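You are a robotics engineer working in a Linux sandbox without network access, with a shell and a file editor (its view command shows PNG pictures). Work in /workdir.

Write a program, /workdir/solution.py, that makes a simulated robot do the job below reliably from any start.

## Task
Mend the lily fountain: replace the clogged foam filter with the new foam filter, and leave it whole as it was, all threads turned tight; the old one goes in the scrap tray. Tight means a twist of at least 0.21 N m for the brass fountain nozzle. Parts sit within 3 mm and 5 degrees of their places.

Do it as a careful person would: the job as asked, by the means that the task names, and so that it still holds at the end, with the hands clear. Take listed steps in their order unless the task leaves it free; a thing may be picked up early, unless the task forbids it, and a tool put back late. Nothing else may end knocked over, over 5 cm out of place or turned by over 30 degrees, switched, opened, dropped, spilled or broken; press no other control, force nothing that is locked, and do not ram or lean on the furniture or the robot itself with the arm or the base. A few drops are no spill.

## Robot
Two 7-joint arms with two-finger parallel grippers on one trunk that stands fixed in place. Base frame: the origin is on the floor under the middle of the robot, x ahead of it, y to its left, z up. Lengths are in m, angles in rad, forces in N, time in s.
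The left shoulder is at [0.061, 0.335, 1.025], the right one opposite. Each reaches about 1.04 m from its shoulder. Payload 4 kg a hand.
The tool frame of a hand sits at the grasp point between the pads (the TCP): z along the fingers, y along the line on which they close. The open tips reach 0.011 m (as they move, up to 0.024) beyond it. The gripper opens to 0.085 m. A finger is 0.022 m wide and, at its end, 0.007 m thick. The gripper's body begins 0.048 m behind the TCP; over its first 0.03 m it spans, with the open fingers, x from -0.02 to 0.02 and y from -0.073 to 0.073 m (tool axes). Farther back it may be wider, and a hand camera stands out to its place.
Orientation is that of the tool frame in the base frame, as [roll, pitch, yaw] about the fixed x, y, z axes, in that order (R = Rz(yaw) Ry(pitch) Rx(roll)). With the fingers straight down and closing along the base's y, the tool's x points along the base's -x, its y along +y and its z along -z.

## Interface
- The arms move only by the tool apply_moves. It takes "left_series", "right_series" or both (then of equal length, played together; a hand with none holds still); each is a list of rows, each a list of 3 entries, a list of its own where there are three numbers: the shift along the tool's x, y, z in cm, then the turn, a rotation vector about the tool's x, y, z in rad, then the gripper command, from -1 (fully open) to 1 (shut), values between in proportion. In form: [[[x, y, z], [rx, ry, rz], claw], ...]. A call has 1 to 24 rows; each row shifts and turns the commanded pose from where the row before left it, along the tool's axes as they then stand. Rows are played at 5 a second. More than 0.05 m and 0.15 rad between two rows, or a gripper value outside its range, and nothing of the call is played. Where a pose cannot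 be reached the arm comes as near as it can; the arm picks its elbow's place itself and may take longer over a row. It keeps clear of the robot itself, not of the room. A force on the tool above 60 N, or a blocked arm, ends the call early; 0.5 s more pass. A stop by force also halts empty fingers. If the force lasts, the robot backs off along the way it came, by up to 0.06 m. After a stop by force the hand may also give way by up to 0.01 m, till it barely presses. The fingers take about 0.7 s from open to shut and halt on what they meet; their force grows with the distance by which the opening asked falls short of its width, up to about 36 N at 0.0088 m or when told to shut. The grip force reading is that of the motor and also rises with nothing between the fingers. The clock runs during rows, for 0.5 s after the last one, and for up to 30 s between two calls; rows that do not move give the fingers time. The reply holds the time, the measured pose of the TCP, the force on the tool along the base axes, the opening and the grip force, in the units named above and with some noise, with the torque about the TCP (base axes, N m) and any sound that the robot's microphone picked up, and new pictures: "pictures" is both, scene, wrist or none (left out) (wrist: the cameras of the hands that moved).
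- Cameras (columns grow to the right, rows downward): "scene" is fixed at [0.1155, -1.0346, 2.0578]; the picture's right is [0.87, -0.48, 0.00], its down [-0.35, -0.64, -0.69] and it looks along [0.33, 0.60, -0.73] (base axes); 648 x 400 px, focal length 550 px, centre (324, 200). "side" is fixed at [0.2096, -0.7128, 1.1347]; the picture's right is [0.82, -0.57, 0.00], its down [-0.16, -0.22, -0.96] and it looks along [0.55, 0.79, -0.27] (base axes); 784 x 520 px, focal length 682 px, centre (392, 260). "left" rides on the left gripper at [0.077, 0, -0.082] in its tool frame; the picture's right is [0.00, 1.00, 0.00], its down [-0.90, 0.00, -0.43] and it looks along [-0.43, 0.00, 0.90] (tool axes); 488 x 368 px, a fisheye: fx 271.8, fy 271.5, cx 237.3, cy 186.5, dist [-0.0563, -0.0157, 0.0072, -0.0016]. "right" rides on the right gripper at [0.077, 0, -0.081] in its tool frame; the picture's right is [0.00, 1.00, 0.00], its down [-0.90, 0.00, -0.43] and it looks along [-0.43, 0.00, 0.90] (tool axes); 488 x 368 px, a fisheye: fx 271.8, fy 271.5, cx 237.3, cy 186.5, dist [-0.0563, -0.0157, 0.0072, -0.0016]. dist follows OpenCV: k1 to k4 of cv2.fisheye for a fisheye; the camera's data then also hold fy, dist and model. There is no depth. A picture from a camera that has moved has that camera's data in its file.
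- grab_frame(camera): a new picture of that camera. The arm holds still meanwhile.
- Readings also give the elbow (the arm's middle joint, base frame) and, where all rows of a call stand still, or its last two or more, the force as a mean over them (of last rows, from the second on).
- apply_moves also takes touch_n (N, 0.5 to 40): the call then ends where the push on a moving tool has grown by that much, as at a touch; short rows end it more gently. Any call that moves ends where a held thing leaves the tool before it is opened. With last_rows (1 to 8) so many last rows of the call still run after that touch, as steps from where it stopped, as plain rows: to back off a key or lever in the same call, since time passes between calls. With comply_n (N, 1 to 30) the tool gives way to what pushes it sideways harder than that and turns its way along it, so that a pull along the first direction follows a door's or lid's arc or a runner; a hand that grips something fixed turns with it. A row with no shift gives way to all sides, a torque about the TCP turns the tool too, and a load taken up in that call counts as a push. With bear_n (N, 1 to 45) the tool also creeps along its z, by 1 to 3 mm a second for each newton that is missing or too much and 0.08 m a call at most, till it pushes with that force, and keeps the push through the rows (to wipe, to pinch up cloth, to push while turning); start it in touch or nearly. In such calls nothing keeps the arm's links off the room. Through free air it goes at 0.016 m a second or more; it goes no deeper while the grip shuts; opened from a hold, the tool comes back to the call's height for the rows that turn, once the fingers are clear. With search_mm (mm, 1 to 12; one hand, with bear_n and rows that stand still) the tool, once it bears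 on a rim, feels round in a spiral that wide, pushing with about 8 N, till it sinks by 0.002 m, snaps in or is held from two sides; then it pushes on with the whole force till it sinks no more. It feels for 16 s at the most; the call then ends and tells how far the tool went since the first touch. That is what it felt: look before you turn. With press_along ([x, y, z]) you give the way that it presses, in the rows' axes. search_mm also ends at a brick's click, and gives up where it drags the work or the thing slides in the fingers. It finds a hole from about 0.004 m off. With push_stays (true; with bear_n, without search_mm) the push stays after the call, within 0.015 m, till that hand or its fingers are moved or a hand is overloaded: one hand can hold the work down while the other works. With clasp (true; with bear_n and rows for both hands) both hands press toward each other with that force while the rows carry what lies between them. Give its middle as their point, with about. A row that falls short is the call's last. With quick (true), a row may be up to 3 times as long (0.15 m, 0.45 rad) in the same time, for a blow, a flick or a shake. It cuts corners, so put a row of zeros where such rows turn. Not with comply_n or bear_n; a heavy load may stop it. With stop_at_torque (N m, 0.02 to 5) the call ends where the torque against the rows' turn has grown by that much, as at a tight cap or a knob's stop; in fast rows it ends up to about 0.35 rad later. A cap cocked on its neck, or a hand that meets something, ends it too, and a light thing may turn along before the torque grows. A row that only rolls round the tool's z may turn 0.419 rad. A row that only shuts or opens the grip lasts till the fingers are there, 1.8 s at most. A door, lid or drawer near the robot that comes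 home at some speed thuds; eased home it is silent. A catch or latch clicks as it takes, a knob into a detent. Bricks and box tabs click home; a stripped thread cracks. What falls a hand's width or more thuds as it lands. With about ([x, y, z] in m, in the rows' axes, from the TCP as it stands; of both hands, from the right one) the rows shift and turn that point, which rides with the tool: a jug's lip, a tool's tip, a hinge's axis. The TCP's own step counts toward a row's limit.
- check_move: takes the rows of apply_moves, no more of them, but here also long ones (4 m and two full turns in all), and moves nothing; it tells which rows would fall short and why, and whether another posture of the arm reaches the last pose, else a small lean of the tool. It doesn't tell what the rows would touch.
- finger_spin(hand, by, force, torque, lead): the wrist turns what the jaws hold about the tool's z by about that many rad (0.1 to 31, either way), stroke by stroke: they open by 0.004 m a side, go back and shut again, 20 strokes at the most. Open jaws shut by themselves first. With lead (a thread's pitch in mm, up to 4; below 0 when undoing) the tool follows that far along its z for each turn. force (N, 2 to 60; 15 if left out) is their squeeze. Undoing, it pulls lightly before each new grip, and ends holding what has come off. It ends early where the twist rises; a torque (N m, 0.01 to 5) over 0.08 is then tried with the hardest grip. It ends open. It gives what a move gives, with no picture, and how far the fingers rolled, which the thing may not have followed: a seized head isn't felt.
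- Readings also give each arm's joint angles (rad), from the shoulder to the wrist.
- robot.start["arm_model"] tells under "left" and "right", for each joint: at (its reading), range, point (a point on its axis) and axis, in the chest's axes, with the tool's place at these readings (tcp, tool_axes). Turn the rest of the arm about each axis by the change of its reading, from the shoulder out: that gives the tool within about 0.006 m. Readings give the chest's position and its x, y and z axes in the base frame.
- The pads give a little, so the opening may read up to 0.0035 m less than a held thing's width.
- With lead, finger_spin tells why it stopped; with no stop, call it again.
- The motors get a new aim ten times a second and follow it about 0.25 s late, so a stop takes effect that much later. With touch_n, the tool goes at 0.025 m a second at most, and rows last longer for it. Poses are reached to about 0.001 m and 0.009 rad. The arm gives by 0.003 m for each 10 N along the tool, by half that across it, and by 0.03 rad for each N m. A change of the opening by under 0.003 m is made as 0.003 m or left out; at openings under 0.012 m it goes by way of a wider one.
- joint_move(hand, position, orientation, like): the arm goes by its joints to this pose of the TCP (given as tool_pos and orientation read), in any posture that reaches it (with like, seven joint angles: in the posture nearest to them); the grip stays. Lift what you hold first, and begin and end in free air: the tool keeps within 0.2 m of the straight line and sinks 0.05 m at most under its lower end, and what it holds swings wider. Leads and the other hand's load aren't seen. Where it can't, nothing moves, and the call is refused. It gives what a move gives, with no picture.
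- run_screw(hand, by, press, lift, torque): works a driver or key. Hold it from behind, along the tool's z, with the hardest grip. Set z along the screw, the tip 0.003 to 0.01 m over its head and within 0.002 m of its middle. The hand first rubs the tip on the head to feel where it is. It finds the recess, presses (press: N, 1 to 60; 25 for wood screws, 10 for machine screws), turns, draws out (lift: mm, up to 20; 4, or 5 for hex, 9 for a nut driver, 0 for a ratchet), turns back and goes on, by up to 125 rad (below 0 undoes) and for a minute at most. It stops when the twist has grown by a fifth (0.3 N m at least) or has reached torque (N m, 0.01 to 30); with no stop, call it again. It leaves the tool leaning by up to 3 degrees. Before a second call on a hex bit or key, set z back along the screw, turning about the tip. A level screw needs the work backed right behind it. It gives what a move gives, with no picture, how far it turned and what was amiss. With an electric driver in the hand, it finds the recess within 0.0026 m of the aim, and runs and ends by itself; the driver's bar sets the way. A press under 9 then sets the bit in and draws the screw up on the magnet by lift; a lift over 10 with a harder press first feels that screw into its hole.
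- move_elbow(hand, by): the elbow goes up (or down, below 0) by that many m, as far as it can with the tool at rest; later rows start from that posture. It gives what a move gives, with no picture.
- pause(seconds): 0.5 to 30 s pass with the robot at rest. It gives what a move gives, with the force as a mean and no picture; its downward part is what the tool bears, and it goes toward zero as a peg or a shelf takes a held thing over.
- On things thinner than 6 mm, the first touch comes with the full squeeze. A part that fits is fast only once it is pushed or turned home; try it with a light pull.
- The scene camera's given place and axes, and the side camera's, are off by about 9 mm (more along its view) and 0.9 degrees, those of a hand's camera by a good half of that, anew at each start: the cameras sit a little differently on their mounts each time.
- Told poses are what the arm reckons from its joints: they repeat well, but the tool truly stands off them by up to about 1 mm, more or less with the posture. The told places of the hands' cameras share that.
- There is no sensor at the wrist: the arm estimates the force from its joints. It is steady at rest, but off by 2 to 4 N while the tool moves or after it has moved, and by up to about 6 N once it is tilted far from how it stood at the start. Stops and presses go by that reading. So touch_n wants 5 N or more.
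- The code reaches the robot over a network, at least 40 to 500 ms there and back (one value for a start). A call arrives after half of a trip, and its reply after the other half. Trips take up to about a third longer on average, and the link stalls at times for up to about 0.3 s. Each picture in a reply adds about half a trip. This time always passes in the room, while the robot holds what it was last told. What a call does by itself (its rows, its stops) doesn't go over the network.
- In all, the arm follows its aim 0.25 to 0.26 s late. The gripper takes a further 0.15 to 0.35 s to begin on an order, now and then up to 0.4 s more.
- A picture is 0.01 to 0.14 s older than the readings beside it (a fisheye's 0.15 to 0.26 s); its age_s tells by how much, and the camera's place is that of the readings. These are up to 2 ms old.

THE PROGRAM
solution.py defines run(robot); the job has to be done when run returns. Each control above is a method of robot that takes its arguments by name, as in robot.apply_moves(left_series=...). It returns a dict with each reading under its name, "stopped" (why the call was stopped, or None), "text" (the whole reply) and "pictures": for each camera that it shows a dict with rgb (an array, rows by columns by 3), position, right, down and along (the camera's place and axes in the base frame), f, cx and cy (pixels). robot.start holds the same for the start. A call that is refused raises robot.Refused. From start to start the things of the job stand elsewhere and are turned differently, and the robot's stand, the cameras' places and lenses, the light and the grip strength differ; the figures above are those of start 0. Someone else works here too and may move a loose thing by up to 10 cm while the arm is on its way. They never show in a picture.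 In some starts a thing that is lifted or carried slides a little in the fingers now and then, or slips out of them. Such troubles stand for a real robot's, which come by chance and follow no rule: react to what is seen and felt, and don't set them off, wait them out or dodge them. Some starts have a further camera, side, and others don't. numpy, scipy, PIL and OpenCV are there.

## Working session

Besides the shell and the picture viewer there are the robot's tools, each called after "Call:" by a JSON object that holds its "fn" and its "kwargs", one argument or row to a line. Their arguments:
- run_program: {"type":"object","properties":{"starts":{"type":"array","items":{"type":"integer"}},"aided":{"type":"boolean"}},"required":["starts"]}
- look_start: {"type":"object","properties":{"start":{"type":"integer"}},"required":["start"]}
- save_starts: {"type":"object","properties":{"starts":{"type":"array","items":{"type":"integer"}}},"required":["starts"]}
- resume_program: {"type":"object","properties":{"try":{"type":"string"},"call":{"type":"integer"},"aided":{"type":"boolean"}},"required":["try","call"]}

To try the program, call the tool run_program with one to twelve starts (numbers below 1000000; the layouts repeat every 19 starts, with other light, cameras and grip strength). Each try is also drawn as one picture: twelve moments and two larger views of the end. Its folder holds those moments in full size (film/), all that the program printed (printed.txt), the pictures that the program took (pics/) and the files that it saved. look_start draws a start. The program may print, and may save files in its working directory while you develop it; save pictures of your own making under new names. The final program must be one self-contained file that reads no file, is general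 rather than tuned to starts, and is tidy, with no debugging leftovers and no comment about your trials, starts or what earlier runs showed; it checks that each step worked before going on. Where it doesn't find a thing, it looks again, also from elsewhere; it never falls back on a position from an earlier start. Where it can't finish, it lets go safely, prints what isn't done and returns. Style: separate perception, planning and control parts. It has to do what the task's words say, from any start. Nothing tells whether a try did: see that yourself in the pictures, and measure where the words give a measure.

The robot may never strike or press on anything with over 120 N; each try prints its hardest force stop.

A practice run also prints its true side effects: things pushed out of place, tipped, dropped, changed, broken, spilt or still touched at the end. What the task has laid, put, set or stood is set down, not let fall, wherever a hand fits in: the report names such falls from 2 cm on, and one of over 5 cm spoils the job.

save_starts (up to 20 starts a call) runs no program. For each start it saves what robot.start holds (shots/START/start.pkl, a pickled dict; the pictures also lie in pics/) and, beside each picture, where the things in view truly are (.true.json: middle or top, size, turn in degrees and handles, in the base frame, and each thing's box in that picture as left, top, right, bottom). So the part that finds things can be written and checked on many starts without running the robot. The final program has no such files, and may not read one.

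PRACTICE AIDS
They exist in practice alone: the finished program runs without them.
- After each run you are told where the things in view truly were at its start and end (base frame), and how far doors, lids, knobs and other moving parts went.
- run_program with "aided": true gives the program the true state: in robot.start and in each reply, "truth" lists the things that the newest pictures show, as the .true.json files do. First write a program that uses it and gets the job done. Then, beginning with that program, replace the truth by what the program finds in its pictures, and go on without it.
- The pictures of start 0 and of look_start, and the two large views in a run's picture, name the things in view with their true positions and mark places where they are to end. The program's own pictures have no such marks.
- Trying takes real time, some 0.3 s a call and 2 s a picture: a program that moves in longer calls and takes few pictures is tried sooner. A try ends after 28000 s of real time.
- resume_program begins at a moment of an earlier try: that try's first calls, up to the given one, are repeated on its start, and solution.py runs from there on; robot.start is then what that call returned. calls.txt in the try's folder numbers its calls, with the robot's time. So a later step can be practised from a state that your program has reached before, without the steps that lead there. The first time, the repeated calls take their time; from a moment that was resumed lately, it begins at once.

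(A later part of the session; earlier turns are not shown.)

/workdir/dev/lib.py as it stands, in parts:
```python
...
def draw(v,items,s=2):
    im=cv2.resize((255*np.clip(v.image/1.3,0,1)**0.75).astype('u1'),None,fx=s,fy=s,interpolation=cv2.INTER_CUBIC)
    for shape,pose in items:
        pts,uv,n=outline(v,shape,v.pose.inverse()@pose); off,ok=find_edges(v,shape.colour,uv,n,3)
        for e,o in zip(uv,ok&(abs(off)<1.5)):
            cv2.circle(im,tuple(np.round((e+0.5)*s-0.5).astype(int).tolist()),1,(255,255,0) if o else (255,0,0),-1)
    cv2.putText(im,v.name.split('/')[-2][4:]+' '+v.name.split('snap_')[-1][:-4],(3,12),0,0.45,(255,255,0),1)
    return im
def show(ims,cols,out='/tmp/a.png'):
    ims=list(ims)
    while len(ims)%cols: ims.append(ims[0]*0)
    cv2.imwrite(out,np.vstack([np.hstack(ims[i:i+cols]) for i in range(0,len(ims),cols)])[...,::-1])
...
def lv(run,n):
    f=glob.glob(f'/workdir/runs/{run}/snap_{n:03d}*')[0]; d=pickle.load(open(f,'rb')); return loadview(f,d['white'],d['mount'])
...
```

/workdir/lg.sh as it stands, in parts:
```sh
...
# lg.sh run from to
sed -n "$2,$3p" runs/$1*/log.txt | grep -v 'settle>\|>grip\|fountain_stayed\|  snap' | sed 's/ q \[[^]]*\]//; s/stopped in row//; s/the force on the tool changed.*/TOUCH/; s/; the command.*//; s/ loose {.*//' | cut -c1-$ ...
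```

Call:
{"fn": "run_program", "kwargs": {
  "starts": [96,97,101,104,108,109,110,111,113,99,103,106],
  "aided": false
}}

```text
start 96: the program ran to its end; ended at 560 s after 341 calls; force stops 0; side effects: none; picture: runs/015_start96/film.png
truly, at the start (base frame, m): fountain basin middle [0.634, 0.161, 0.826], turned -126.0 degrees; new foam filter middle [0.676, 0.371, 0.752], turned 122.0 degrees; pump cover middle [0.634, 0.161, 0.785], turned -126.0 degrees; large lily dish middle [0.634, 0.161, 0.836], turned -126.0 degrees; small lily dish middle [0.634, 0.161, 0.879], turned -126.0 degrees; brass fountain nozzle middle [0.634, 0.161, 0.916], turned -126.0 degrees; scrap top [0.611, -0.083, 0.744], turned -106.0 degrees; scrap tray middle [0.611, -0.083, 0.751], turned -106.0 degrees
truly, at the end (base frame, m): fountain basin middle [0.634, 0.161, 0.826], turned -126.0 degrees; new foam filter middle [0.633, 0.162, 0.768], turned 100.0 degrees; pump cover middle [0.633, 0.161, 0.785], turned -128.0 degrees; large lily dish middle [0.634, 0.16, 0.836], turned -126.0 degrees; small lily dish middle [0.633, 0.16, 0.879], turned -127.0 degrees; brass fountain nozzle middle [0.634, 0.161, 0.916], turned 25.0 degrees; clogged foam filter middle [0.61, -0.08, 0.756], turned -146.0 degrees; scrap top [0.611, -0.083, 0.744], turned -106.0 degrees; scrap tray middle [0.611, -0.083, 0.751], turned -106.0 degrees
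The fountain is mended and the clogged filter is in the scrap tray.

start 97: the program ran to its end; ended at 786 s after 428 calls; force stops 0; side effects: none; picture: runs/015_start97/film.png
truly, at the start (base frame, m): fountain basin middle [0.732, 0.145, 0.826], turned -88.0 degrees; new foam filter middle [0.564, 0.368, 0.752], turned 5.0 degrees; pump cover middle [0.732, 0.145, 0.785], turned -88.0 degrees; large lily dish middle [0.732, 0.145, 0.836], turned -88.0 degrees; small lily dish middle [0.732, 0.145, 0.879], turned -88.0 degrees; brass fountain nozzle middle [0.732, 0.145, 0.916], turned -88.0 degrees; scrap top [0.738, -0.079, 0.744], turned -92.0 degrees
truly, at the end (base frame, m): fountain basin middle [0.732, 0.146, 0.826], turned -88.0 degrees; new foam filter middle [0.732, 0.147, 0.768], turned -1.0 degrees; pump cover middle [0.732, 0.145, 0.785], turned -89.0 degrees; large lily dish middle [0.733, 0.146, 0.836], turned -88.0 degrees; small lily dish middle [0.733, 0.146, 0.879], turned -87.0 degrees; brass fountain nozzle middle [0.732, 0.146, 0.916], turned -21.0 degrees; clogged foam filter middle [0.738, -0.078, 0.756], turned -103.0 degrees; scrap top [0.738, -0.079, 0.744], turned -92.0 degrees
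Trying again: the new filter doesn't sit right.
The new filter has slipped out of the fingers.
The fountain is mended and the clogged filter is in the scrap tray.

start 101: the program ran to its end; ended at 767 s after 358 calls; force stops 0; side effects: none; picture: runs/015_start101/film.png
truly, at the start (base frame, m): fountain basin middle [0.719, 0.105, 0.826], turned -90.0 degrees; new foam filter middle [0.691, 0.277, 0.752], turned -129.0 degrees; pump cover middle [0.719, 0.105, 0.785], turned -90.0 degrees; large lily dish middle [0.719, 0.105, 0.836], turned -90.0 degrees; small lily dish middle [0.719, 0.105, 0.879], turned -90.0 degrees; brass fountain nozzle middle [0.719, 0.105, 0.916], turned -90.0 degrees; scrap top [0.611, -0.104, 0.744], turned -74.0 degrees
truly, at the end (base frame, m): fountain basin middle [0.719, 0.105, 0.826], turned -90.0 degrees; new foam filter middle [0.718, 0.105, 0.768], turned -128.0 degrees; pump cover middle [0.718, 0.105, 0.785], turned -90.0 degrees; large lily dish middle [0.718, 0.105, 0.836], turned -91.0 degrees; small lily dish middle [0.719, 0.104, 0.879], turned -98.0 degrees; brass fountain nozzle middle [0.719, 0.105, 0.916], turned 20.0 degrees; clogged foam filter middle [0.617, -0.101, 0.756], turned -109.0 degrees; scrap top [0.611, -0.104, 0.744], turned -74.0 degrees; scrap tray middle [0.611, -0.104, 0.751], turned -74.0 degrees
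The fountain is mended and the clogged filter is in the scrap tray.

start 104: the program ran to its end; ended at 977 s after 618 calls; force stops 0; side effects: none; picture: runs/015_start104/film.png
truly, at the start (base frame, m): fountain basin middle [0.692, 0.1, 0.826], turned -71.0 degrees; new foam filter middle [0.583, 0.311, 0.752], turned 49.0 degrees; pump cover middle [0.692, 0.1, 0.785], turned -71.0 degrees; large lily dish middle [0.692, 0.1, 0.836], turned -71.0 degrees; small lily dish middle [0.692, 0.1, 0.879], turned -71.0 degrees; brass fountain nozzle middle [0.692, 0.1, 0.916], turned -71.0 degrees; scrap top [0.723, -0.138, 0.744], turned -87.0 degrees
truly, at the end (base frame, m): fountain basin middle [0.692, 0.1, 0.826], turned -71.0 degrees; new foam filter middle [0.693, 0.1, 0.768], turned 26.0 degrees; pump cover middle [0.692, 0.1, 0.785], turned -85.0 degrees; large lily dish middle [0.693, 0.1, 0.836], turned -71.0 degrees; small lily dish middle [0.693, 0.1, 0.879], turned -53.0 degrees; brass fountain nozzle middle [0.76, 0.241, 0.757], turned -15.0 degrees; clogged foam filter middle [0.72, -0.137, 0.756], turned -86.0 degrees; scrap top [0.723, -0.138, 0.744], turned -87.0 degrees
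The new filter has slipped out of the fingers.
Trying again: the small dish doesn't sit right.
Trying again: something is in the way of the hand.
Trying again: something is in the way of the hand.
Trying again: something is in the way of the hand.
Trying again: something is in the way of the hand.
Not done: something is in the way of the hand.

start 108: the program ran to its end; ended at 684 s after 352 calls; force stops 0; side effects: none; picture: runs/015_start108/film.png
truly, at the start (base frame, m): fountain basin middle [0.599, 0.169, 0.826], turned -83.0 degrees; new foam filter middle [0.557, 0.448, 0.752], turned -46.0 degrees; pump cover middle [0.599, 0.169, 0.785], turned -83.0 degrees; large lily dish middle [0.599, 0.169, 0.836], turned -83.0 degrees; small lily dish middle [0.599, 0.169, 0.879], turned -83.0 degrees; brass fountain nozzle middle [0.599, 0.169, 0.916], turned -83.0 degrees; scrap top [0.61, -0.077, 0.744], turned -74.0 degrees; scrap tray middle [0.61, -0.077, 0.751], turned -74.0 degrees
truly, at the end (base frame, m): fountain basin middle [0.599, 0.169, 0.826], turned -83.0 degrees; new foam filter middle [0.599, 0.169, 0.768], turned -71.0 degrees; pump cover middle [0.599, 0.169, 0.785], turned -82.0 degrees; large lily dish middle [0.598, 0.169, 0.836], turned -83.0 degrees; small lily dish middle [0.598, 0.169, 0.879], turned -81.0 degrees; brass fountain nozzle middle [0.599, 0.169, 0.916], turned 46.0 degrees; clogged foam filter middle [0.609, -0.076, 0.756], turned -102.0 degrees; scrap top [0.61, -0.077, 0.744], turned -74.0 degrees; scrap tray middle [0.61, -0.077, 0.751], turned -74.0 degrees
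The fountain is mended and the clogged filter is in the scrap tray.

start 109: the program ran to its end; ended at 623 s after 344 calls; force stops 0; side effects: none; picture: runs/015_start109/film.png
truly, at the start (base frame, m): fountain basin middle [0.58, 0.044, 0.826], turned -109.0 degrees; new foam filter middle [0.654, 0.249, 0.752], turned -17.0 degrees; pump cover middle [0.58, 0.044, 0.785], turned -109.0 degrees; large lily dish middle [0.58, 0.044, 0.836], turned -109.0 degrees; small lily dish middle [0.58, 0.044, 0.879], turned -109.0 degrees; brass fountain nozzle middle [0.58, 0.044, 0.916], turned -109.0 degrees; scrap top [0.581, -0.184, 0.744], turned -88.0 degrees; scrap tray middle [0.581, -0.184, 0.751], turned -88.0 degrees
truly, at the end (base frame, m): fountain basin middle [0.579, 0.044, 0.826], turned -109.0 degrees; new foam filter middle [0.58, 0.044, 0.768], turned -47.0 degrees; pump cover middle [0.58, 0.044, 0.785], turned -110.0 degrees; large lily dish middle [0.58, 0.044, 0.836], turned -110.0 degrees; small lily dish middle [0.579, 0.044, 0.879], turned -107.0 degrees; brass fountain nozzle middle [0.579, 0.044, 0.916], turned 66.0 degrees; clogged foam filter middle [0.578, -0.183, 0.756], turned -125.0 degrees; scrap top [0.581, -0.184, 0.744], turned -88.0 degrees
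The fountain is mended and the clogged filter is in the scrap tray.

start 110: the program ran to its end; ended at 732 s after 380 calls; force stops 0; side effects: none; picture: runs/015_start110/film.png
truly, at the start (base frame, m): fountain basin middle [0.571, 0.135, 0.826], turned -116.0 degrees; new foam filter middle [0.659, 0.346, 0.752], turned -113.0 degrees; pump cover middle [0.571, 0.135, 0.785], turned -116.0 degrees; large lily dish middle [0.571, 0.135, 0.836], turned -116.0 degrees; small lily dish middle [0.571, 0.135, 0.879], turned -116.0 degrees; brass fountain nozzle middle [0.571, 0.135, 0.916], turned -116.0 degrees; scrap top [0.491, -0.091, 0.744], turned -93.0 degrees; scrap tray middle [0.491, -0.091, 0.751], turned -93.0 degrees
truly, at the end (base frame, m): fountain basin middle [0.571, 0.135, 0.826], turned -116.0 degrees; new foam filter middle [0.57, 0.135, 0.768], turned -131.0 degrees; pump cover middle [0.57, 0.135, 0.785], turned -115.0 degrees; large lily dish middle [0.571, 0.135, 0.836], turned -116.0 degrees; small lily dish middle [0.571, 0.135, 0.879], turned -115.0 degrees; brass fountain nozzle middle [0.571, 0.135, 0.916], turned -14.0 degrees; clogged foam filter middle [0.493, -0.091, 0.756], turned -139.0 degrees; scrap top [0.491, -0.091, 0.744], turned -93.0 degrees; scrap tray middle [0.491, -0.091, 0.751], turned -93.0 degrees
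The fountain is mended and the clogged filter is in the scrap tray.

start 111: the program ran to its end; ended at 1080 s after 568 calls; force stops 0; side effects: none; picture: runs/015_start111/film.png
truly, at the start (base frame, m): fountain basin middle [0.499, 0.042, 0.826], turned -81.0 degrees; new foam filter middle [0.445, 0.299, 0.752], turned 89.0 degrees; pump cover middle [0.499, 0.042, 0.785], turned -81.0 degrees; large lily dish middle [0.499, 0.042, 0.836], turned -81.0 degrees; small lily dish middle [0.499, 0.042, 0.879], turned -81.0 degrees; brass fountain nozzle middle [0.499, 0.042, 0.916], turned -81.0 degrees; scrap top [0.533, -0.21, 0.744], turned -119.0 degrees; scrap tray middle [0.533, -0.21, 0.751], turned -119.0 degrees; lily fountain leaflet middle [0.75, 0.031, 0.873], turned -89.0 degrees
truly, at the end (base frame, m): fountain basin middle [0.499, 0.042, 0.826], turned -81.0 degrees; new foam filter middle [0.48, 0.239, 0.752], turned 35.0 degrees; pump cover middle [0.44, -0.12, 0.769], turned -97.0 degrees; large lily dish middle [0.701, -0.337, 0.762], turned -94.0 degrees; small lily dish middle [0.579, 0.28, 0.76], turned -53.0 degrees; brass fountain nozzle middle [0.54, 0.199, 0.757], turned 59.0 degrees; clogged foam filter middle [0.532, -0.209, 0.756], turned -97.0 degrees; scrap top [0.532, -0.21, 0.744], turned -119.0 degrees; lily fountain leaflet middle [0.75, 0.031, 0.873], turned -89.0 degrees
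The new filter has slipped out of the fingers.
Trying again: the large dish can't be reached.
Trying again: the large dish can't be reached.
Trying again: the large dish can't be reached.
Trying again: the large dish can't be reached.
Trying again: the large dish can't be reached.
Not done: the large dish can't be reached.

start 113: the program ran to its end; ended at 592 s after 339 calls; force stops 0; side effects: none; picture: runs/015_start113/film.png
truly, at the start (base frame, m): fountain basin middle [0.56, 0.197, 0.826], turned -52.0 degrees; new foam filter middle [0.609, 0.439, 0.752], turned -14.0 degrees; pump cover middle [0.56, 0.197, 0.785], turned -52.0 degrees; large lily dish middle [0.56, 0.197, 0.836], turned -52.0 degrees; small lily dish middle [0.56, 0.197, 0.879], turned -52.0 degrees; brass fountain nozzle middle [0.56, 0.197, 0.916], turned -52.0 degrees; scrap top [0.455, -0.061, 0.744], turned -63.0 degrees; scrap tray middle [0.455, -0.061, 0.751], turned -63.0 degrees
truly, at the end (base frame, m): fountain basin middle [0.559, 0.197, 0.826], turned -52.0 degrees; new foam filter middle [0.558, 0.197, 0.768], turned -37.0 degrees; pump cover middle [0.559, 0.197, 0.785], turned -53.0 degrees; large lily dish middle [0.56, 0.197, 0.836], turned -52.0 degrees; small lily dish middle [0.559, 0.197, 0.879], turned -52.0 degrees; brass fountain nozzle middle [0.559, 0.197, 0.916], turned 36.0 degrees; clogged foam filter middle [0.457, -0.061, 0.756], turned -82.0 degrees; scrap top [0.455, -0.061, 0.744], turned -63.0 degrees; scrap tray middle [0.455, -0.061, 0.751], turned -63.0 degrees
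The fountain is mended and the clogged filter is in the scrap tray.

start 99: the program ran to its end; ended at 583 s after 362 calls; force stops 0; side effects: none; picture: runs/015_start99/film.png
truly, at the start (base frame, m): fountain basin middle [0.579, 0.007, 0.826], turned -86.0 degrees; new foam filter middle [0.464, 0.182, 0.752], turned -88.0 degrees; pump cover middle [0.579, 0.007, 0.785], turned -86.0 degrees; large lily dish middle [0.579, 0.007, 0.836], turned -86.0 degrees; small lily dish middle [0.579, 0.007, 0.879], turned -86.0 degrees; brass fountain nozzle middle [0.579, 0.007, 0.916], turned -86.0 degrees; scrap top [0.576, -0.212, 0.744], turned -92.0 degrees; scrap tray middle [0.576, -0.212, 0.751], turned -92.0 degrees
truly, at the end (base frame, m): fountain basin middle [0.579, 0.007, 0.826], turned -86.0 degrees; new foam filter middle [0.578, 0.007, 0.768], turned -112.0 degrees; pump cover middle [0.579, 0.007, 0.785], turned -84.0 degrees; large lily dish middle [0.579, 0.006, 0.836], turned -84.0 degrees; small lily dish middle [0.579, 0.007, 0.879], turned -86.0 degrees; brass fountain nozzle middle [0.579, 0.007, 0.916], turned 97.0 degrees; clogged foam filter middle [0.58, -0.212, 0.756], turned -99.0 degrees; scrap top [0.576, -0.212, 0.744], turned -92.0 degrees
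The fountain is mended and the clogged filter is in the scrap tray.

start 103: the program ran to its end; ended at 651 s after 399 calls; force stops 0; side effects: none; picture: runs/015_start103/film.png
truly, at the start (base frame, m): fountain basin middle [0.535, 0.113, 0.826], turned -80.0 degrees; new foam filter middle [0.592, 0.412, 0.752], turned -14.0 degrees; pump cover middle [0.535, 0.113, 0.785], turned -80.0 degrees; large lily dish middle [0.535, 0.113, 0.836], turned -80.0 degrees; small lily dish middle [0.535, 0.113, 0.879], turned -80.0 degrees; brass fountain nozzle middle [0.535, 0.113, 0.916], turned -80.0 degrees; scrap top [0.502, -0.114, 0.744], turned -80.0 degrees; scrap tray middle [0.502, -0.114, 0.751], turned -80.0 degrees
truly, at the end (base frame, m): fountain basin middle [0.535, 0.113, 0.826], turned -80.0 degrees; new foam filter middle [0.535, 0.114, 0.768], turned -45.0 degrees; pump cover middle [0.535, 0.114, 0.785], turned -79.0 degrees; large lily dish middle [0.535, 0.113, 0.836], turned -80.0 degrees; small lily dish middle [0.535, 0.113, 0.879], turned -83.0 degrees; brass fountain nozzle middle [0.535, 0.113, 0.916], turned 2.0 degrees; clogged foam filter middle [0.503, -0.115, 0.756], turned -100.0 degrees; scrap top [0.502, -0.114, 0.744], turned -80.0 degrees; scrap tray middle [0.502, -0.114, 0.751], turned -80.0 degrees
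The new filter has slipped out of the fingers.
The fountain is mended and the clogged filter is in the scrap tray.

start 106: the program ran to its end; ended at 318 s after 189 calls; force stops 0; side effects: ff clogged is still touched; picture: runs/015_start106/film.png
truly, at the start (base frame, m): fountain basin middle [0.582, 0.135, 0.826], turned -37.0 degrees; new foam filter middle [0.618, 0.365, 0.752], turned 109.0 degrees; pump cover middle [0.582, 0.135, 0.785], turned -37.0 degrees; large lily dish middle [0.582, 0.135, 0.836], turned -37.0 degrees; small lily dish middle [0.582, 0.135, 0.879], turned -37.0 degrees; brass fountain nozzle middle [0.582, 0.135, 0.916], turned -37.0 degrees; scrap top [0.652, -0.115, 0.744], turned -104.0 degrees
truly, at the end (base frame, m): fountain basin middle [0.582, 0.135, 0.826], turned -37.0 degrees; new foam filter middle [0.618, 0.365, 0.752], turned 109.0 degrees; pump cover middle [0.799, 0.099, 0.769], turned -34.0 degrees; large lily dish middle [0.82, 0.24, 0.762], turned -23.0 degrees; small lily dish middle [0.718, 0.019, 0.76], turned -27.0 degrees; brass fountain nozzle middle [0.7, 0.24, 0.757], turned 114.0 degrees; clogged foam filter middle [0.582, 0.141, 0.786], turned -34.0 degrees; scrap top [0.652, -0.115, 0.744], turned -104.0 degrees; scrap tray middle [0.652, -0.115, 0.751], turned -104.0 degrees; lily fountain leaflet middle [0.979, 0.034, 0.873], turned -103.0 degrees
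The clogged filter has slipped out of the fingers.
           ~~~~~~~~~^^^^^^^^^^^^^^^^^^^^^^^^^^^^^^^^^^^^^^^^^^^^^^^^^^^^^^^^^^^^^^^
  File "solution.py", line 1009, in note
    raise Lost
<run_path>.Lost

During handling of the above exception, another exception occurred:

Traceback (most recent call last):
  File "solution.py", line 1779, in run
    try: _run(_Robot(robot))
         ~~~~^^^^^^^^^^^^^^^
  File "solution.py", line 1681, in run
    mender.mend()
    ~~~~~~~~~~~^^
  File "solution.py", line 1657, in mend
    part = self.part or self.site.stack[-1]
                        ~~~~~~~~~~~~~~~^^^^
IndexError: list index out of range
```

```bash
cd /workdir; for s in 97 104 111 103 106; do echo "== $s"; n=$(grep -n '!step' runs/015_start$s/log.txt | head -1 | cut -d: -f1); sed -n "$((n-12)),$((n+3))p" runs/015_start$s/log.txt | grep -v 'snap\|fountain_stayed\|creep' | sed 's/ q \[[^]]*\]//; s/loose.*//; s/stopped in row//; s/the force on the tool changed.*/TOUCH/' | cut -c1-170; done
```

```text
== 97
#181 336s lower>shift 24 6 [0.7285, 0.1448, 0.8242] F [-2.7, 0.8, 0.4] w 0.0472 3.2 
#182 338s lower>shift 9 6 [0.7283, 0.1452, 0.8039] F [-1.5, 1.2, -0.7] w 0.0541 28.0  6 : TOUCH
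#183 339s lower>shift 5 10 [0.7304, 0.1451, 0.7968] F [0.9, 0.7, -0.9] w 0.0548 40.5  4 : TOUCH
#184 341s lower>shift 4 14 [0.7316, 0.1454, 0.7878] F [4.0, 0.0, 9.9] w 0.0548 41.2 
#185 343s let_go>grip 1 [0.7316, 0.1454, 0.7877] F [0.4, -0.5, -1.0] w 0.0657 0.1 
#186 345s put_on>shift 3 [0.7292, 0.1449, 0.8382] F [-0.1, 1.3, 1.1] w 0.0657 0.0 
#187 347s reach_over_pipe>grip 1 [0.729, 0.1449, 0.8392] F [0.2, 0.7, -0.1] w 0.0703 0.0 
#188 349s travel>follow 6 [0.7272, 0.1442, 0.8407] F [2.0, 0.9, -0.4] w 0.0703 0.1 
     fit in check_seated: sup 0.58 d [-0.   0.1  9.6]
  !step Failure("the new filter doesn't sit right")
#191 355s travel>follow 20 [0.4995, 0.3587, 1.0809] F [0.5, -1.7, -1.6] w 0.0703 0.0 
#194 360s travel>follow 10 [0.4894, 0.1195, 1.0906] F [-1.8, 0.6, 0.1] w 0.0703 0.1 
== 104
  =still_there new filter True 
#174 304s lower>shift 8 7 [0.579, 0.309, 0.7639] F [1.1, 1.5, 1.0] w 0.0704 0.0 
     fit in still_there: sup 0.87 d [1.2 0.5 0. ]
  =still_there new filter True 
#177 306s pick_up>shift 1 [0.5803, 0.3092, 0.764] F [0.5, 1.3, 1.1] w 0.0704 0.0 
#178 308s close_on>grip 1 [0.5797, 0.3092, 0.7649] F [-0.7, 1.3, 4.7] w 0.0419 19.5 
#179 309s pick_up>shift 2 [0.5801, 0.3095, 0.7776] F [0.9, 1.1, -0.6] w 0.0472 8.2  2 : the held thing left the tool; the commanded pose is now the measured one
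     fit in near: sup 0.59 d [  1.2   0.  -11.6]
  !check_load Lost()
  !step Lost()
#182 312s mend>grip 1 [0.5803, 0.3094, 0.7779] F [0.6, 0.4, -0.6] w 0.0707 0.1 
#183 316s travel>follow 13 [0.5007, 0.3605, 1.079] F [0.5, 1.1, -0.7] w 0.0707 0.0 
== 111
#194 371s unwind>follow 7 [0.4386, 0.0886, 1.0901] F [0.9, -2.0, 0.8] w 0.0459 0.0  heard: thud
#195 374s travel>unwind [0.4598, 0.1193, 1.0896] F [0.6, 0.3, -0.1] w 0.0459 0.0 
#196 378s travel>follow 11 [0.4949, 0.0418, 0.9426] F [0.4, 0.3, 1.3] w 0.0459 0.2 
     fit in near: sup 0.00 d [0. 0. 0.]
     fit in near: sup 0.00 d [0. 0. 0.]
     fit in near: sup 0.00 d [0. 0. 0.]
     fit in near: sup 0.00 d [0. 0. 0.]
     fit in near: sup 0.00 d [0. 0. 0.]
     fit in near: sup 0.00 d [0. 0. 0.]
     fit in near: sup 0.00 d [0. 0. 0.]
  !check_load Lost()
  !step Lost()
#199 382s mend>grip 1 [0.4948, 0.042, 0.9423] F [0.5, 0.2, 1.3] w 0.07 0.0 
#200 386s travel>follow 15 [0.5008, 0.3603, 1.0805] F [-0.5, -0.7, -0.1] w 0.07 0.1 
== 103
#188 323s lower>shift 8 7 [0.5873, 0.4093, 0.7661] F [0.8, 0.4, 0.6] w 0.0698 0.0 
     fit in still_there: sup 0.58 d [-2.6 -0.9  0. ]
  =still_there new filter True 
#191 325s pick_up>shift 2 [0.5844, 0.4078, 0.7663] F [0.7, 0.3, 0.7] w 0.0698 0.1 
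#192 327s close_on>grip 1 [0.5843, 0.4068, 0.7667] F [-0.5, 2.6, 0.5] w 0.0472 3.2 
#193 328s pick_up>shift 2 [0.5842, 0.4072, 0.7812] F [0.5, 1.4, -1.1] w 0.0472 3.2 
     fit in near: sup 0.99 d [ 2.9  2.5 -1. ]
  =check_load new filter held [13.7 -0.  23. ] tilt 0.75 
  =step STEP call 195 hold new filter stack [] 
#196 331s travel>follow 22 [0.5647, 0.3052, 0.8374] F [0.6, 2.7, 0.0] w 0.046 0.0  8 : the held thing left the tool; the commanded pose is now the measured one
  !step Lost()
#197 332s mend>grip 1 [0.5649, 0.3051, 0.8374] F [0.4, 3.0, 0.3] w 0.0698 0.0 
#198 337s travel>follow 11 [0.5006, 0.3594, 1.0801] F [-0.9, 0.4, 1.1] w 0.0698 0.0 
== 106
     fit in set_down: sup 0.95 d [-0.3 -0.5 -0.2]
  =record pump cover [800.3  99.7 739.8] 
  =step STEP call 151 hold None stack ['clogg'] 
#152 258s reach_over_pipe>grip 1 [0.7946, 0.0991, 0.8616] F [3.2, -0.5, 1.3] w 0.0699 0.1 
#153 261s travel>follow 16 [0.5779, 0.1344, 0.8414] F [2.3, 0.1, 1.3] w 0.0699 0.0 
     fit in check_seated: sup 0.70 d [ 0.  -0.   0.4]
#157 267s close_on>grip 1 [0.5773, 0.1356, 0.7807] F [2.7, -1.0, 0.9] w 0.0544 26.7 
#158 270s lift>shift 24 12 [0.5774, 0.1355, 0.8568] F [1.5, -0.8, -1.5] w 0.0483 0.1  16 : the held thing left the tool; the commanded pose is now the measured one
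  !step Lost()
#159 272s mend>grip 1 [0.5774, 0.1355, 0.8568] F [1.6, -1.0, -1.4] w 0.0703 0.1 
#160 275s travel>follow 15 [0.4996, 0.3596, 1.0806] F [1.9, -0.8, -0.1] w 0.0703 0.1 
```

```bash
cd /workdir; f(){ sed -n "$2,$3p" runs/015_start$1/log.txt | grep -v '  snap\|fountain_stayed\|in near\|settle' | sed 's/ q \[[^]]*\]//; s/stopped in row//; s/the force on the tool changed.*/TOUCH/; s/; the command.*//' | cut -c1-${4:-170}; }; echo == 106; n=$(grep -n '!step' runs/015_start106/log.txt | head -1 | cut -d: -f1); f 106 $((n+3)) $((n+75)) 150 | grep -v 'travel>' ; echo == 97;  n=$(grep -n '!step' runs/015_start97/log.txt | head -1 | cut -d: -f1); f 97 $((n+3)) $((n+150)) 140 | grep -v 'travel>' | sed 's/loose.*//' | head -70
```

```text
== 106
     find_part in search: [([583.0, 136.0, 775.0], 0.49, 0.86), ([706.0, 259.0, 745.0], 0.2, 0.07)]
     find_part in inspect: [([583.0, 135.0, 775.0], 0.49, 0.91), ([599.0, 102.0, 874.0], 1.48, 0.1), ([586.0, 151.0, 882.0], 0.14, 0.04)]
  =inspect clogged filter True guess  final 
  =record clogged filter [582.9 135.3 775.1] 
  =step STEP call 181 hold None stack [] loose {'new f': [617.0, 366.0, 740.0], 'nozzl': [700.0, 240.0, 740.0], 'small': [718.0, 19.0, 740.0], 'large'
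     fit in still_there: sup 1.00 d [-0.5  0.1 -0.1]
  =still_there clogged filter True 
#185 313s creep>follow 2 12 [0.5792, 0.1552, 0.8414] F [3.1, 0.4, 1.4] w 0.0703 0.1 
#186 315s lower>shift 8 7 [0.5799, 0.1555, 0.812] F [2.7, -0.2, 0.5] w 0.0703 0.0 
     fit in still_there: sup 0.70 d [ 0.1  0.2 -0.2]
  =still_there clogged filter True 
#189 318s close_on>grip 1 [0.5777, 0.1558, 0.8141] F [2.8, 0.3, -0.1] w 0.0477 0.4  1 : the held thing left the tool
  !step Lost()
Traceback (most recent call last):
  File "solution.py", line 1654, in mend
    if not self.step():
           ~~~~~~~~~^^
  File "solution.py", line 1720, in w
    try: r=f(self,*a,**k)
           ~^^^^^^^^^^^^^
  File "solution.py", line 1635, in step
    self.recover(astray)
    ~~~~~~~~~~~~^^^^^^^^
  File "solution.py", line 1605, in recover
    if any(self.search(part) if site.loose[part] is None else self.rescue(part) for part in astray):
       ~~~^^^^^^^^^^^^^^^^^^^^^^^^^^^^^^^^^^^^^^^^^^^^^^^^^^^^^^^^^^^^^^^^^^^^^^^^^^^^^^^^^^^^^^^^^
  File "solution.py", line 1605, in <genexpr>
    if any(self.search(part) if site.loose[part] is None else self.rescue(part) for part in astray):
                                                              ~~~~~~~~~~~^^^^^^
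  File "solution.py", line 1317, in rescue
    if hand is not None and self.pick_up(part, hand):
                            ~~~~~~~~~~~~^^^^^^^^^^^^
  File "solution.py", line 1280, in pick_up
    self.close_on(part, site.loose[part])
    ~~~~~~~~~~~~~^^^^^^^^^^^^^^^^^^^^^^^^
  File "solution.py", line 1248, in close_on
    self.arm.grip(part.squeeze)
    ~~~~~~~~~~~~~^^^^^^^^^^^^^^
  File "solution.py", line 1059, in grip
    self.play([[[0, 0, 0], [0, 0, 0], claw]])
    ~~~~~~~~~^^^^^^^^^^^^^^^^^^^^^^^^^^^^^^^^
  File "solution.py", line 1013, in play
    return any(self.note(self.robot.apply_moves(left_series=rows[k:k + 24], **options)) for k in range(0, len(rows), 24))
  File "solution.py", line 1013, in <genexpr>
    return any(self.note(self.robot.apply_moves(left_series=rows[k:k + 24], **options)) for k in range(0, len(rows), 24))
               ~~~~~~~~~^^^^^^^^^^^^^^^^^^^^^^^^^^^^^^^^^^^^^^^^^^^^^^^^^^^^^^^^^^^^^^^
  File "solution.py", line 1009, in note
    raise Lost
<run_path>.Lost

During handling of the above exception, another exception occurred:

Traceback (most recent call last):
  File "solution.py", line 1779, in run
    try: _run(_Robot(robot))
         ~~~~^^^^^^^^^^^^^^^
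== 97
     fit in take_stock: sup 1.00 d [-1.  -0.5  0. ]
     fit in take_stock: sup 0.83 d [-0.4 -0.8  0. ]
     fit in take_stock: sup 0.94 d [-0.8 -0.4  0. ]
     fit in take_stock: sup 0.48 d [-0.2 -0.1  0. ]
     fit in take_stock: sup 0.85 d [ 0.9 -0.6  0. ]
  =step STEP call 199 hold None stack [] 
     find_part in search: [([733.0, 146.0, 769.0], 0.22, 0.84)]
     find_part in inspect: [([733.0, 146.0, 768.0], 0.17, 0.9)]
  =inspect new filter True guess  final 
  =record new filter [733.  146.  768.3] 
  =step STEP call 217 hold None stack [] 
     fit in still_there: sup 0.70 d [-0.6 -0.2 -0.1]
  =still_there new filter True 
#222 408s creep>follow 2 12 [0.7205, 0.1466, 0.8366] F [1.3, -0.1, 0.0] w 0.0703 0.0 
#223 410s lower>shift 8 7 [0.7207, 0.1467, 0.8068] F [-1.4, -1.2, -0.3] w 0.0703 0.1 
     fit in still_there: sup 0.84 d [ 0.1  0.1 -0.2]
  =still_there new filter True 
#226 414s close_on>grip 1 [0.7212, 0.1463, 0.8078] F [-0.8, 1.8, -1.0] w 0.0465 0.1 
#227 415s pick_up>shift 2 [0.7211, 0.1465, 0.8232] F [0.1, 0.7, -0.4] w 0.0465 0.1 
  !check_load Lost()
  !step Lost()
#230 418s mend>grip 1 [0.721, 0.1466, 0.8228] F [0.1, 0.7, -0.4] w 0.0703 0.1 
     find_part in search: [([732.0, 146.0, 756.0], 0.01, 0.84)]
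     find_part in inspect: [([732.0, 147.0, 756.0], 0.02, 0.85)]
  =inspect new filter True guess  final 
  =record new filter [732.2 146.5 756.1] 
  =step STEP call 249 hold None stack ['new f'] 
#250 452s pick_up>grip 1 [0.7727, 0.1531, 0.9318] F [-0.3, 0.1, 0.7] w 0.0545 0.1 
     fit in still_there: sup 0.66 d [ 0.3 -0.   0. ]
  =still_there pump cover True 
#254 459s creep>follow 3 12 [0.5933, 0.2375, 0.8317] F [1.7, 0.4, 0.8] w 0.0545 0.0 
#255 461s lower>shift 8 7 [0.594, 0.2373, 0.8006] F [0.6, -0.5, 1.1] w 0.0545 0.0 
     fit in still_there: sup 0.82 d [-0.1  0.2  0. ]
  =still_there pump cover True 
#258 464s close_on>grip 1 [0.5939, 0.2371, 0.8009] F [0.5, -0.6, 1.3] w 0.0317 40.6 
#259 465s pick_up>shift 2 [0.5931, 0.2373, 0.816] F [-0.2, 0.3, -0.4] w 0.0317 40.5 
  =check_load pump cover held [37.5  0.  48.6] tilt 0.74 
  =step STEP call 261 hold pump cover stack ['new f'] 
  =check_load pump cover held [37.6  0.2 48.4] tilt 0.74 
#265 476s lower>shift 24 6 [0.7281, 0.1441, 0.9247] F [-0.8, 0.6, -0.6] w 0.0317 40.5  13 : TOUCH
#266 485s slide_on>feel_for_hole 4 6 4 [0.7275, 0.1443, 0.845] F [-0.2, -1.7, 0.9] w 0.0317 40.9 
#267 487s lower>shift 7 8 [0.7275, 0.1441, 0.817] F [-3.3, -0.2, 6.0] w 0.0317 41.3 
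#268 489s let_go>grip 1 [0.7274, 0.144, 0.8168] F [-1.6, -1.8, 1.0] w 0.0413 0.0 
#269 490s put_on>shift 4 [0.7275, 0.1444, 0.8744] F [1.4, -0.6, -1.3] w 0.0413 0.0 
#270 492s reach_over_pipe>grip 1 [0.728, 0.1439, 0.8741] F [1.1, 0.7, -1.8] w 0.0541 0.0 
     fit in check_seated: sup 0.71 d [ 0.1 -0.4  0.3]
  =step STEP call 273 hold None stack ['new f', 'pump '] 
#274 497s pick_up>grip 1 [0.7271, 0.1449, 0.8774] F [-2.6, -1.1, 0.5] w 0.0502 0.0 
     fit in still_there: sup 1.00 d [ 0.2 -0.1  0. ]
  =still_there large dish True 
#278 504s creep>follow 3 12 [0.7172, 0.4168, 0.8133] F [-0.5, 0.5, 0.5] w 0.0502 0.0 
#279 507s lower>shift 8 7 [0.717, 0.4172, 0.7837] F [2.8, 0.3, 1.9] w 0.0502 0.0 
     fit in still_there: sup 0.97 d [0.3 0.1 0. ]
  =still_there large dish True 
#282 510s close_on>grip 1 [0.7169, 0.417, 0.7839] F [2.5, 0.0, 1.6] w 0.0277 41.1 
#283 511s pick_up>shift 2 [0.7173, 0.4172, 0.7987] F [0.3, 0.3, -3.3] w 0.0277 40.3 
  =check_load large dish held [26.7  0.5 34.8] tilt 0.75 
  =step STEP call 285 hold large dish stack ['new f', 'pump '] 
  =check_load large dish held [26.6  0.4 34.9] tilt 0.75 
#289 520s creep>follow 1 12 [0.7286, 0.1443, 0.9598] F [-0.1, -0.1, -0.6] w 0.0277 40.9 
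#290 522s lower>shift 22 6 [0.7287, 0.1447, 0.9396] F [-2.0, 0.2, -0.8] w 0.0277 40.6  7 : TOUCH
#291 535s slide_on>feel_for_hole 4 6 4 [0.7283, 0.1449, 0.8604] F [-2.7, -0.2, 0.7] w 0.0277 41.0 
#292 536s lower>shift 2 8 [0.7284, 0.1448, 0.858] F [-6.2, 1.1, 5.6] w 0.0277 40.6 
#293 538s let_go>grip 1 [0.7284, 0.1449, 0.8582] F [0.1, 0.5, 0.7] w 0.0376 0.0 
#294 539s put_on>shift 3 [0.7295, 0.1453, 0.9151] F [-0.5, -2.2, -0.9] w 0.0376 0.1 
#295 541s reach_over_pipe>grip 1 [0.7293, 0.1447, 0.9149] F [-0.4, -1.5, -1.5] w 0.0505 0.1 
     fit in check_seated: sup 0.90 d [-0.   0.1  0.3]
  =step STEP call 298 hold None stack ['new f', 'pump ', 'large'] 
     fit in still_there: sup 1.00 d [0.3 0.2 0. ]
  =still_there small dish True 
```

```bash
cd /workdir; f(){ sed -n "$2,$3p" runs/015_start$1/log.txt | grep -v '  snap\|fountain_stayed\|in near\|settle' | sed 's/stopped in row//; s/the force on the tool changed.*/TOUCH/; s/; the command.*//' | cut -c1-${4:-170}; }; n=$(grep -n '!step' runs/015_start111/log.txt | head -1 | cut -d: -f1); grep 'record\|unwind' runs/015_start111/log.txt | head -12 | cut -c1-170; f 111 $((n-24)) $((n-12)) 230;  f 111 $((n)) $((n+250)) 190 | grep -v '^#\|take_stock' | sed 's/loose.*//' | head -40
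```

```text
  =record new filter [445.7 298.4 738.9] 
  =record nozzle [540.5 200.1 740.5] 
  =record small dish [579.4 279.5 739.9] 
  =record large dish [ 661.  -299.6  740.6] 
  =record pump cover [539.7 379.8 739.7] 
  =record clogged filter [ 532.7 -209.9  744.1] 
#194 371s unwind>follow 7 [0.4386, 0.0886, 1.0901] F [0.9, -2.0, 0.8] w 0.0459 0.0 q [ 1.1 -0.   0.2  2.   0.8  0.7  1.9]  heard: thud
#195 374s travel>unwind [0.4598, 0.1193, 1.0896] F [0.6, 0.3, -0.1] w 0.0459 0.0 q [ 0.1  0.3 -0.5  1.4  0.2  1.4  2.5] 
  =record new filter [504.   80.8 774. ] 
  =record new filter [420.2 220.3 738.9] 
  =record large dish [ 701.4 -337.1  778.3] 
  =record pump cover [ 439.9 -120.1  740.2] 
#190 361s pick_up>shift 2 [0.4422, 0.2975, 0.7797] F [-0.9, -1.8, 2.3] w 0.0476 6.5 q [1.3 1.  0.9 2.3 1.3 0.  0.3] 
  =check_load new filter held [13.6 -0.  22.3] tilt 0.75 
  =step STEP call 192 hold new filter stack [] loose {'nozzl': [540.0, 200.0, 740.0], 'small': [579.0, 279.0, 740.0], 'large': [661.0, -300.0, 740.0], 'pump ': [540.0, 380.0, 740.0], 'clogg': [533.0, -210.0, 740.0]}
#193 368s travel>follow 20 [0.4988, 0.0569, 0.9462] F [2.1, 7.1, 3.6] w 0.0473 5.1 q [1.3 0.4 0.6 2.1 1.3 0.3 1.3]  20 : the held thing left the tool
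#194 371s unwind>follow 7 [0.4386, 0.0886, 1.0901] F [0.9, -2.0, 0.8] w 0.0459 0.0 q [ 1.1 -0.   0.2  2.   0.8  0.7  1.9]  heard: thud
  !step Lost()
     find_part in search: [([504.0, 81.0, 773.0], 0.4, 0.85)]
     find_part in inspect: [([504.0, 81.0, 774.0], 0.4, 0.97)]
  =inspect new filter True guess  final 
  =record new filter [504.   80.8 774. ] 
  =step STEP call 221 hold None stack [] 
     fit in still_there: sup 0.95 d [-0.2 -1.5  0.1]
  =still_there new filter True 
     fit in still_there: sup 0.97 d [ 0.2  0.9 -0. ]
  =still_there new filter True 
  =check_load new filter held [-3.1  0.  27.7] tilt -0.15 
  =check_load new filter held [-3.2  0.1 28.3] tilt -0.12 
     fit in set_down: sup 0.99 d [0.  0.5 0.6]
  =record new filter [420.2 220.3 738.9] 
  =step STEP call 242 hold None stack [] 
     fit in still_there: sup 1.00 d [-1.5  0.7  0. ]
  =still_there new filter True 
     fit in still_there: sup 0.99 d [0.4 0.5 0. ]
  =still_there new filter True 
  =check_load new filter held [13.4 -0.  23. ] tilt 0.75 
  =step STEP call 255 hold new filter stack [] 
  =check_load new filter held [13.4  0.2 23.4] tilt 0.74 
     fit in check_seated: sup 0.90 d [ 0.   0.3 -1. ]
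  =step STEP call 270 hold None stack ['new f'] 
     fit in still_there: sup 1.00 d [ 0.4 -0.1  0. ]
  =still_there pump cover True 
     fit in still_there: sup 0.92 d [0.4 0.3 0. ]
  =still_there pump cover True 
  =check_load pump cover held [39.   0.8 49. ] tilt 0.76 
  =step STEP call 282 hold pump cover stack ['new f'] 
  =check_load pump cover held [39.   0.6 49.2] tilt 0.76 
     fit in check_seated: sup 0.46 d [-0.1 -0.4 -0.9]
  =step STEP call 299 hold None stack ['new f', 'pump '] 
     fit in still_there: sup 1.00 d [ 0.6 -0.2  0. ]
  =still_there large dish True 
     fit in still_there: sup 0.13 d [ 32.4 -11.8   0. ]
  =still_there large dish False 
  =step STEP call 309 hold None stack ['new f', 'pump '] 
     find_part in search: [([702.0, -338.0, 778.0], 3.11, 1.0), ([587.0, -104.0, 958.0], 2.69, 0.25)]
     find_part in inspect: [([701.0, -337.0, 778.0], 3.13, 0.99)]
```

```bash
cd /workdir; f(){ sed -n "$2,$3p" runs/015_start$1/log.txt | grep -v 'fountain_stayed\|in near\|settle' | sed 's/stopped in row//; s/the force on the tool changed.*/TOUCH/; s/; the command.*//; s/loose.*//' | cut -c1-${4:-170}; }; n=$(grep -n 'STEP call 299' runs/015_start111/log.txt | head -1 | cut -d: -f1); f 111 $n $((n+16)) 200; n=$(grep -n 'record large' runs/015_start111/log.txt | head -1 | cut -d: -f1); f 111 $((n-12)) $n 200
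```

```text
  =step STEP call 299 hold None stack ['new f', 'pump '] 
#300 570s pick_up>grip 1 [0.4941, 0.0416, 0.8775] F [-0.3, -0.3, 2.1] w 0.0503 0.0 q [ 0.8  0.5 -0.   2.2  1.9  0.5  0.7] 
#301 576s travel>follow 24 [0.6556, -0.2935, 0.8723] F [0.8, 0.0, 0.4] w 0.0503 0.2 q [ 0.9  1.2 -0.3  0.8  1.   0.8  2. ] 
#302 577s travel>follow 1 [0.6586, -0.2971, 0.8452] F [0.5, -0.7, 1.0] w 0.0503 0.1 q [ 0.9  1.2 -0.3  0.8  1.   0.7  2. ] 
   snap 62 still_there
     fit in still_there: sup 1.00 d [ 0.6 -0.2  0. ]
  =still_there large dish True 
#305 581s creep>follow 2 12 [0.6565, -0.2973, 0.8134] F [-0.8, -0.3, 2.5] w 0.0503 0.0 q [ 0.9  1.2 -0.2  0.8  1.   0.7  2. ] 
#306 583s lower>shift 8 7 [0.6568, -0.2977, 0.7833] F [0.5, 1.6, 2.5] w 0.0503 0.1 q [ 0.9  1.3 -0.2  0.8  1.   0.6  1.9] 
   snap 63 still_there
     fit in still_there: sup 0.13 d [ 32.4 -11.8   0. ]
  =still_there large dish False 
#309 587s pick_up>shift 3 [0.6563, -0.2965, 0.8424] F [0.3, 0.5, 0.0] w 0.0503 0.1 q [ 0.9  1.2 -0.3  0.8  1.   0.7  2. ] 
  =step STEP call 309 hold None stack ['new f', 'pump '] 
#310 592s travel>follow 24 [0.5746, 0.0498, 0.9669] F [1.1, -0.1, 0.6] w 0.0503 0.1 q [ 0.3  0.5 -0.5  1.6  0.7  0.8  2.1] 
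#311 596s travel>follow 13 [0.5006, 0.3605, 1.0786] F [1.1, 0.0, -1.3] w 0.0503 0.0 q [-0.4  0.2 -0.5  1.5  0.2  1.3  2.8] 
   snap 64 look_past_load
  =step STEP call 115 hold large dish stack ['clogg', 'pump '] 
#116 224s travel>follow 24 [0.6481, -0.283, 1.0117] F [0.7, -0.9, 0.3] w 0.0265 45.9 q [ 0.9  1.  -0.1  0.6  0.6  0.9  2.3] 
#117 227s travel>follow 9 [0.6556, -0.2984, 0.8428] F [-0.8, -0.7, 0.1] w 0.0265 45.8 q [0.9 1.2 0.  0.8 0.7 0.6 2.1] 
   snap 22 check_load
  =check_load large dish held [26.9  0.  34.4] tilt 0.76 
#120 232s creep>follow 4 12 [0.6562, -0.2983, 0.7929] F [0.9, -1.3, 1.4] w 0.0265 45.8 q [1.  1.2 0.1 0.8 0.6 0.6 2.1] 
#121 234s lower>shift 5 5 [0.6569, -0.2981, 0.7841] F [-0.4, -0.1, 1.6] w 0.0265 45.3 q [1.  1.3 0.1 0.8 0.6 0.5 2.1]  5 : TOUCH
#122 235s let_go>grip 1 [0.6569, -0.2981, 0.784] F [-0.3, -0.5, 1.0] w 0.0367 0.2 q [1.  1.3 0.1 0.8 0.6 0.5 2.1] 
#123 237s set_down>shift 4 [0.6565, -0.2981, 0.844] F [0.6, 0.3, 0.2] w 0.0367 0.2 q [1.  1.2 0.  0.8 0.6 0.6 2.1] 
   snap 23 set_down
     fit in set_down: sup 0.99 d [ 0.2 -0.2 -0.1]
  =record large dish [ 661.  -299.6  740.6] 
```

```bash
cd /workdir; cat > /tmp/v.py <<'E'
exec(open('dev/lib.py').read())
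import os
fs=sorted(glob.glob('runs/015_start111/snap_*'))
show([draw(lv('015_start111',n),[],1) for n in (62,63,66,68)],2)
E
python3 /tmp/v.py; ls runs/015_start111/snap_06*
```

```text
runs/015_start111/snap_060_check_load_left.pkl
runs/015_start111/snap_061_reach_over_pipe_left.pkl
runs/015_start111/snap_062_still_there_left.pkl
runs/015_start111/snap_063_still_there_left.pkl
runs/015_start111/snap_064_look_past_load_left.pkl
runs/015_start111/snap_065_look_past_load_left.pkl
runs/015_start111/snap_066_look_past_load_left.pkl
runs/015_start111/snap_067_look_past_load_left.pkl
runs/015_start111/snap_068_look_past_load_left.pkl
runs/015_start111/snap_069_reach_over_pipe_left.pkl
```

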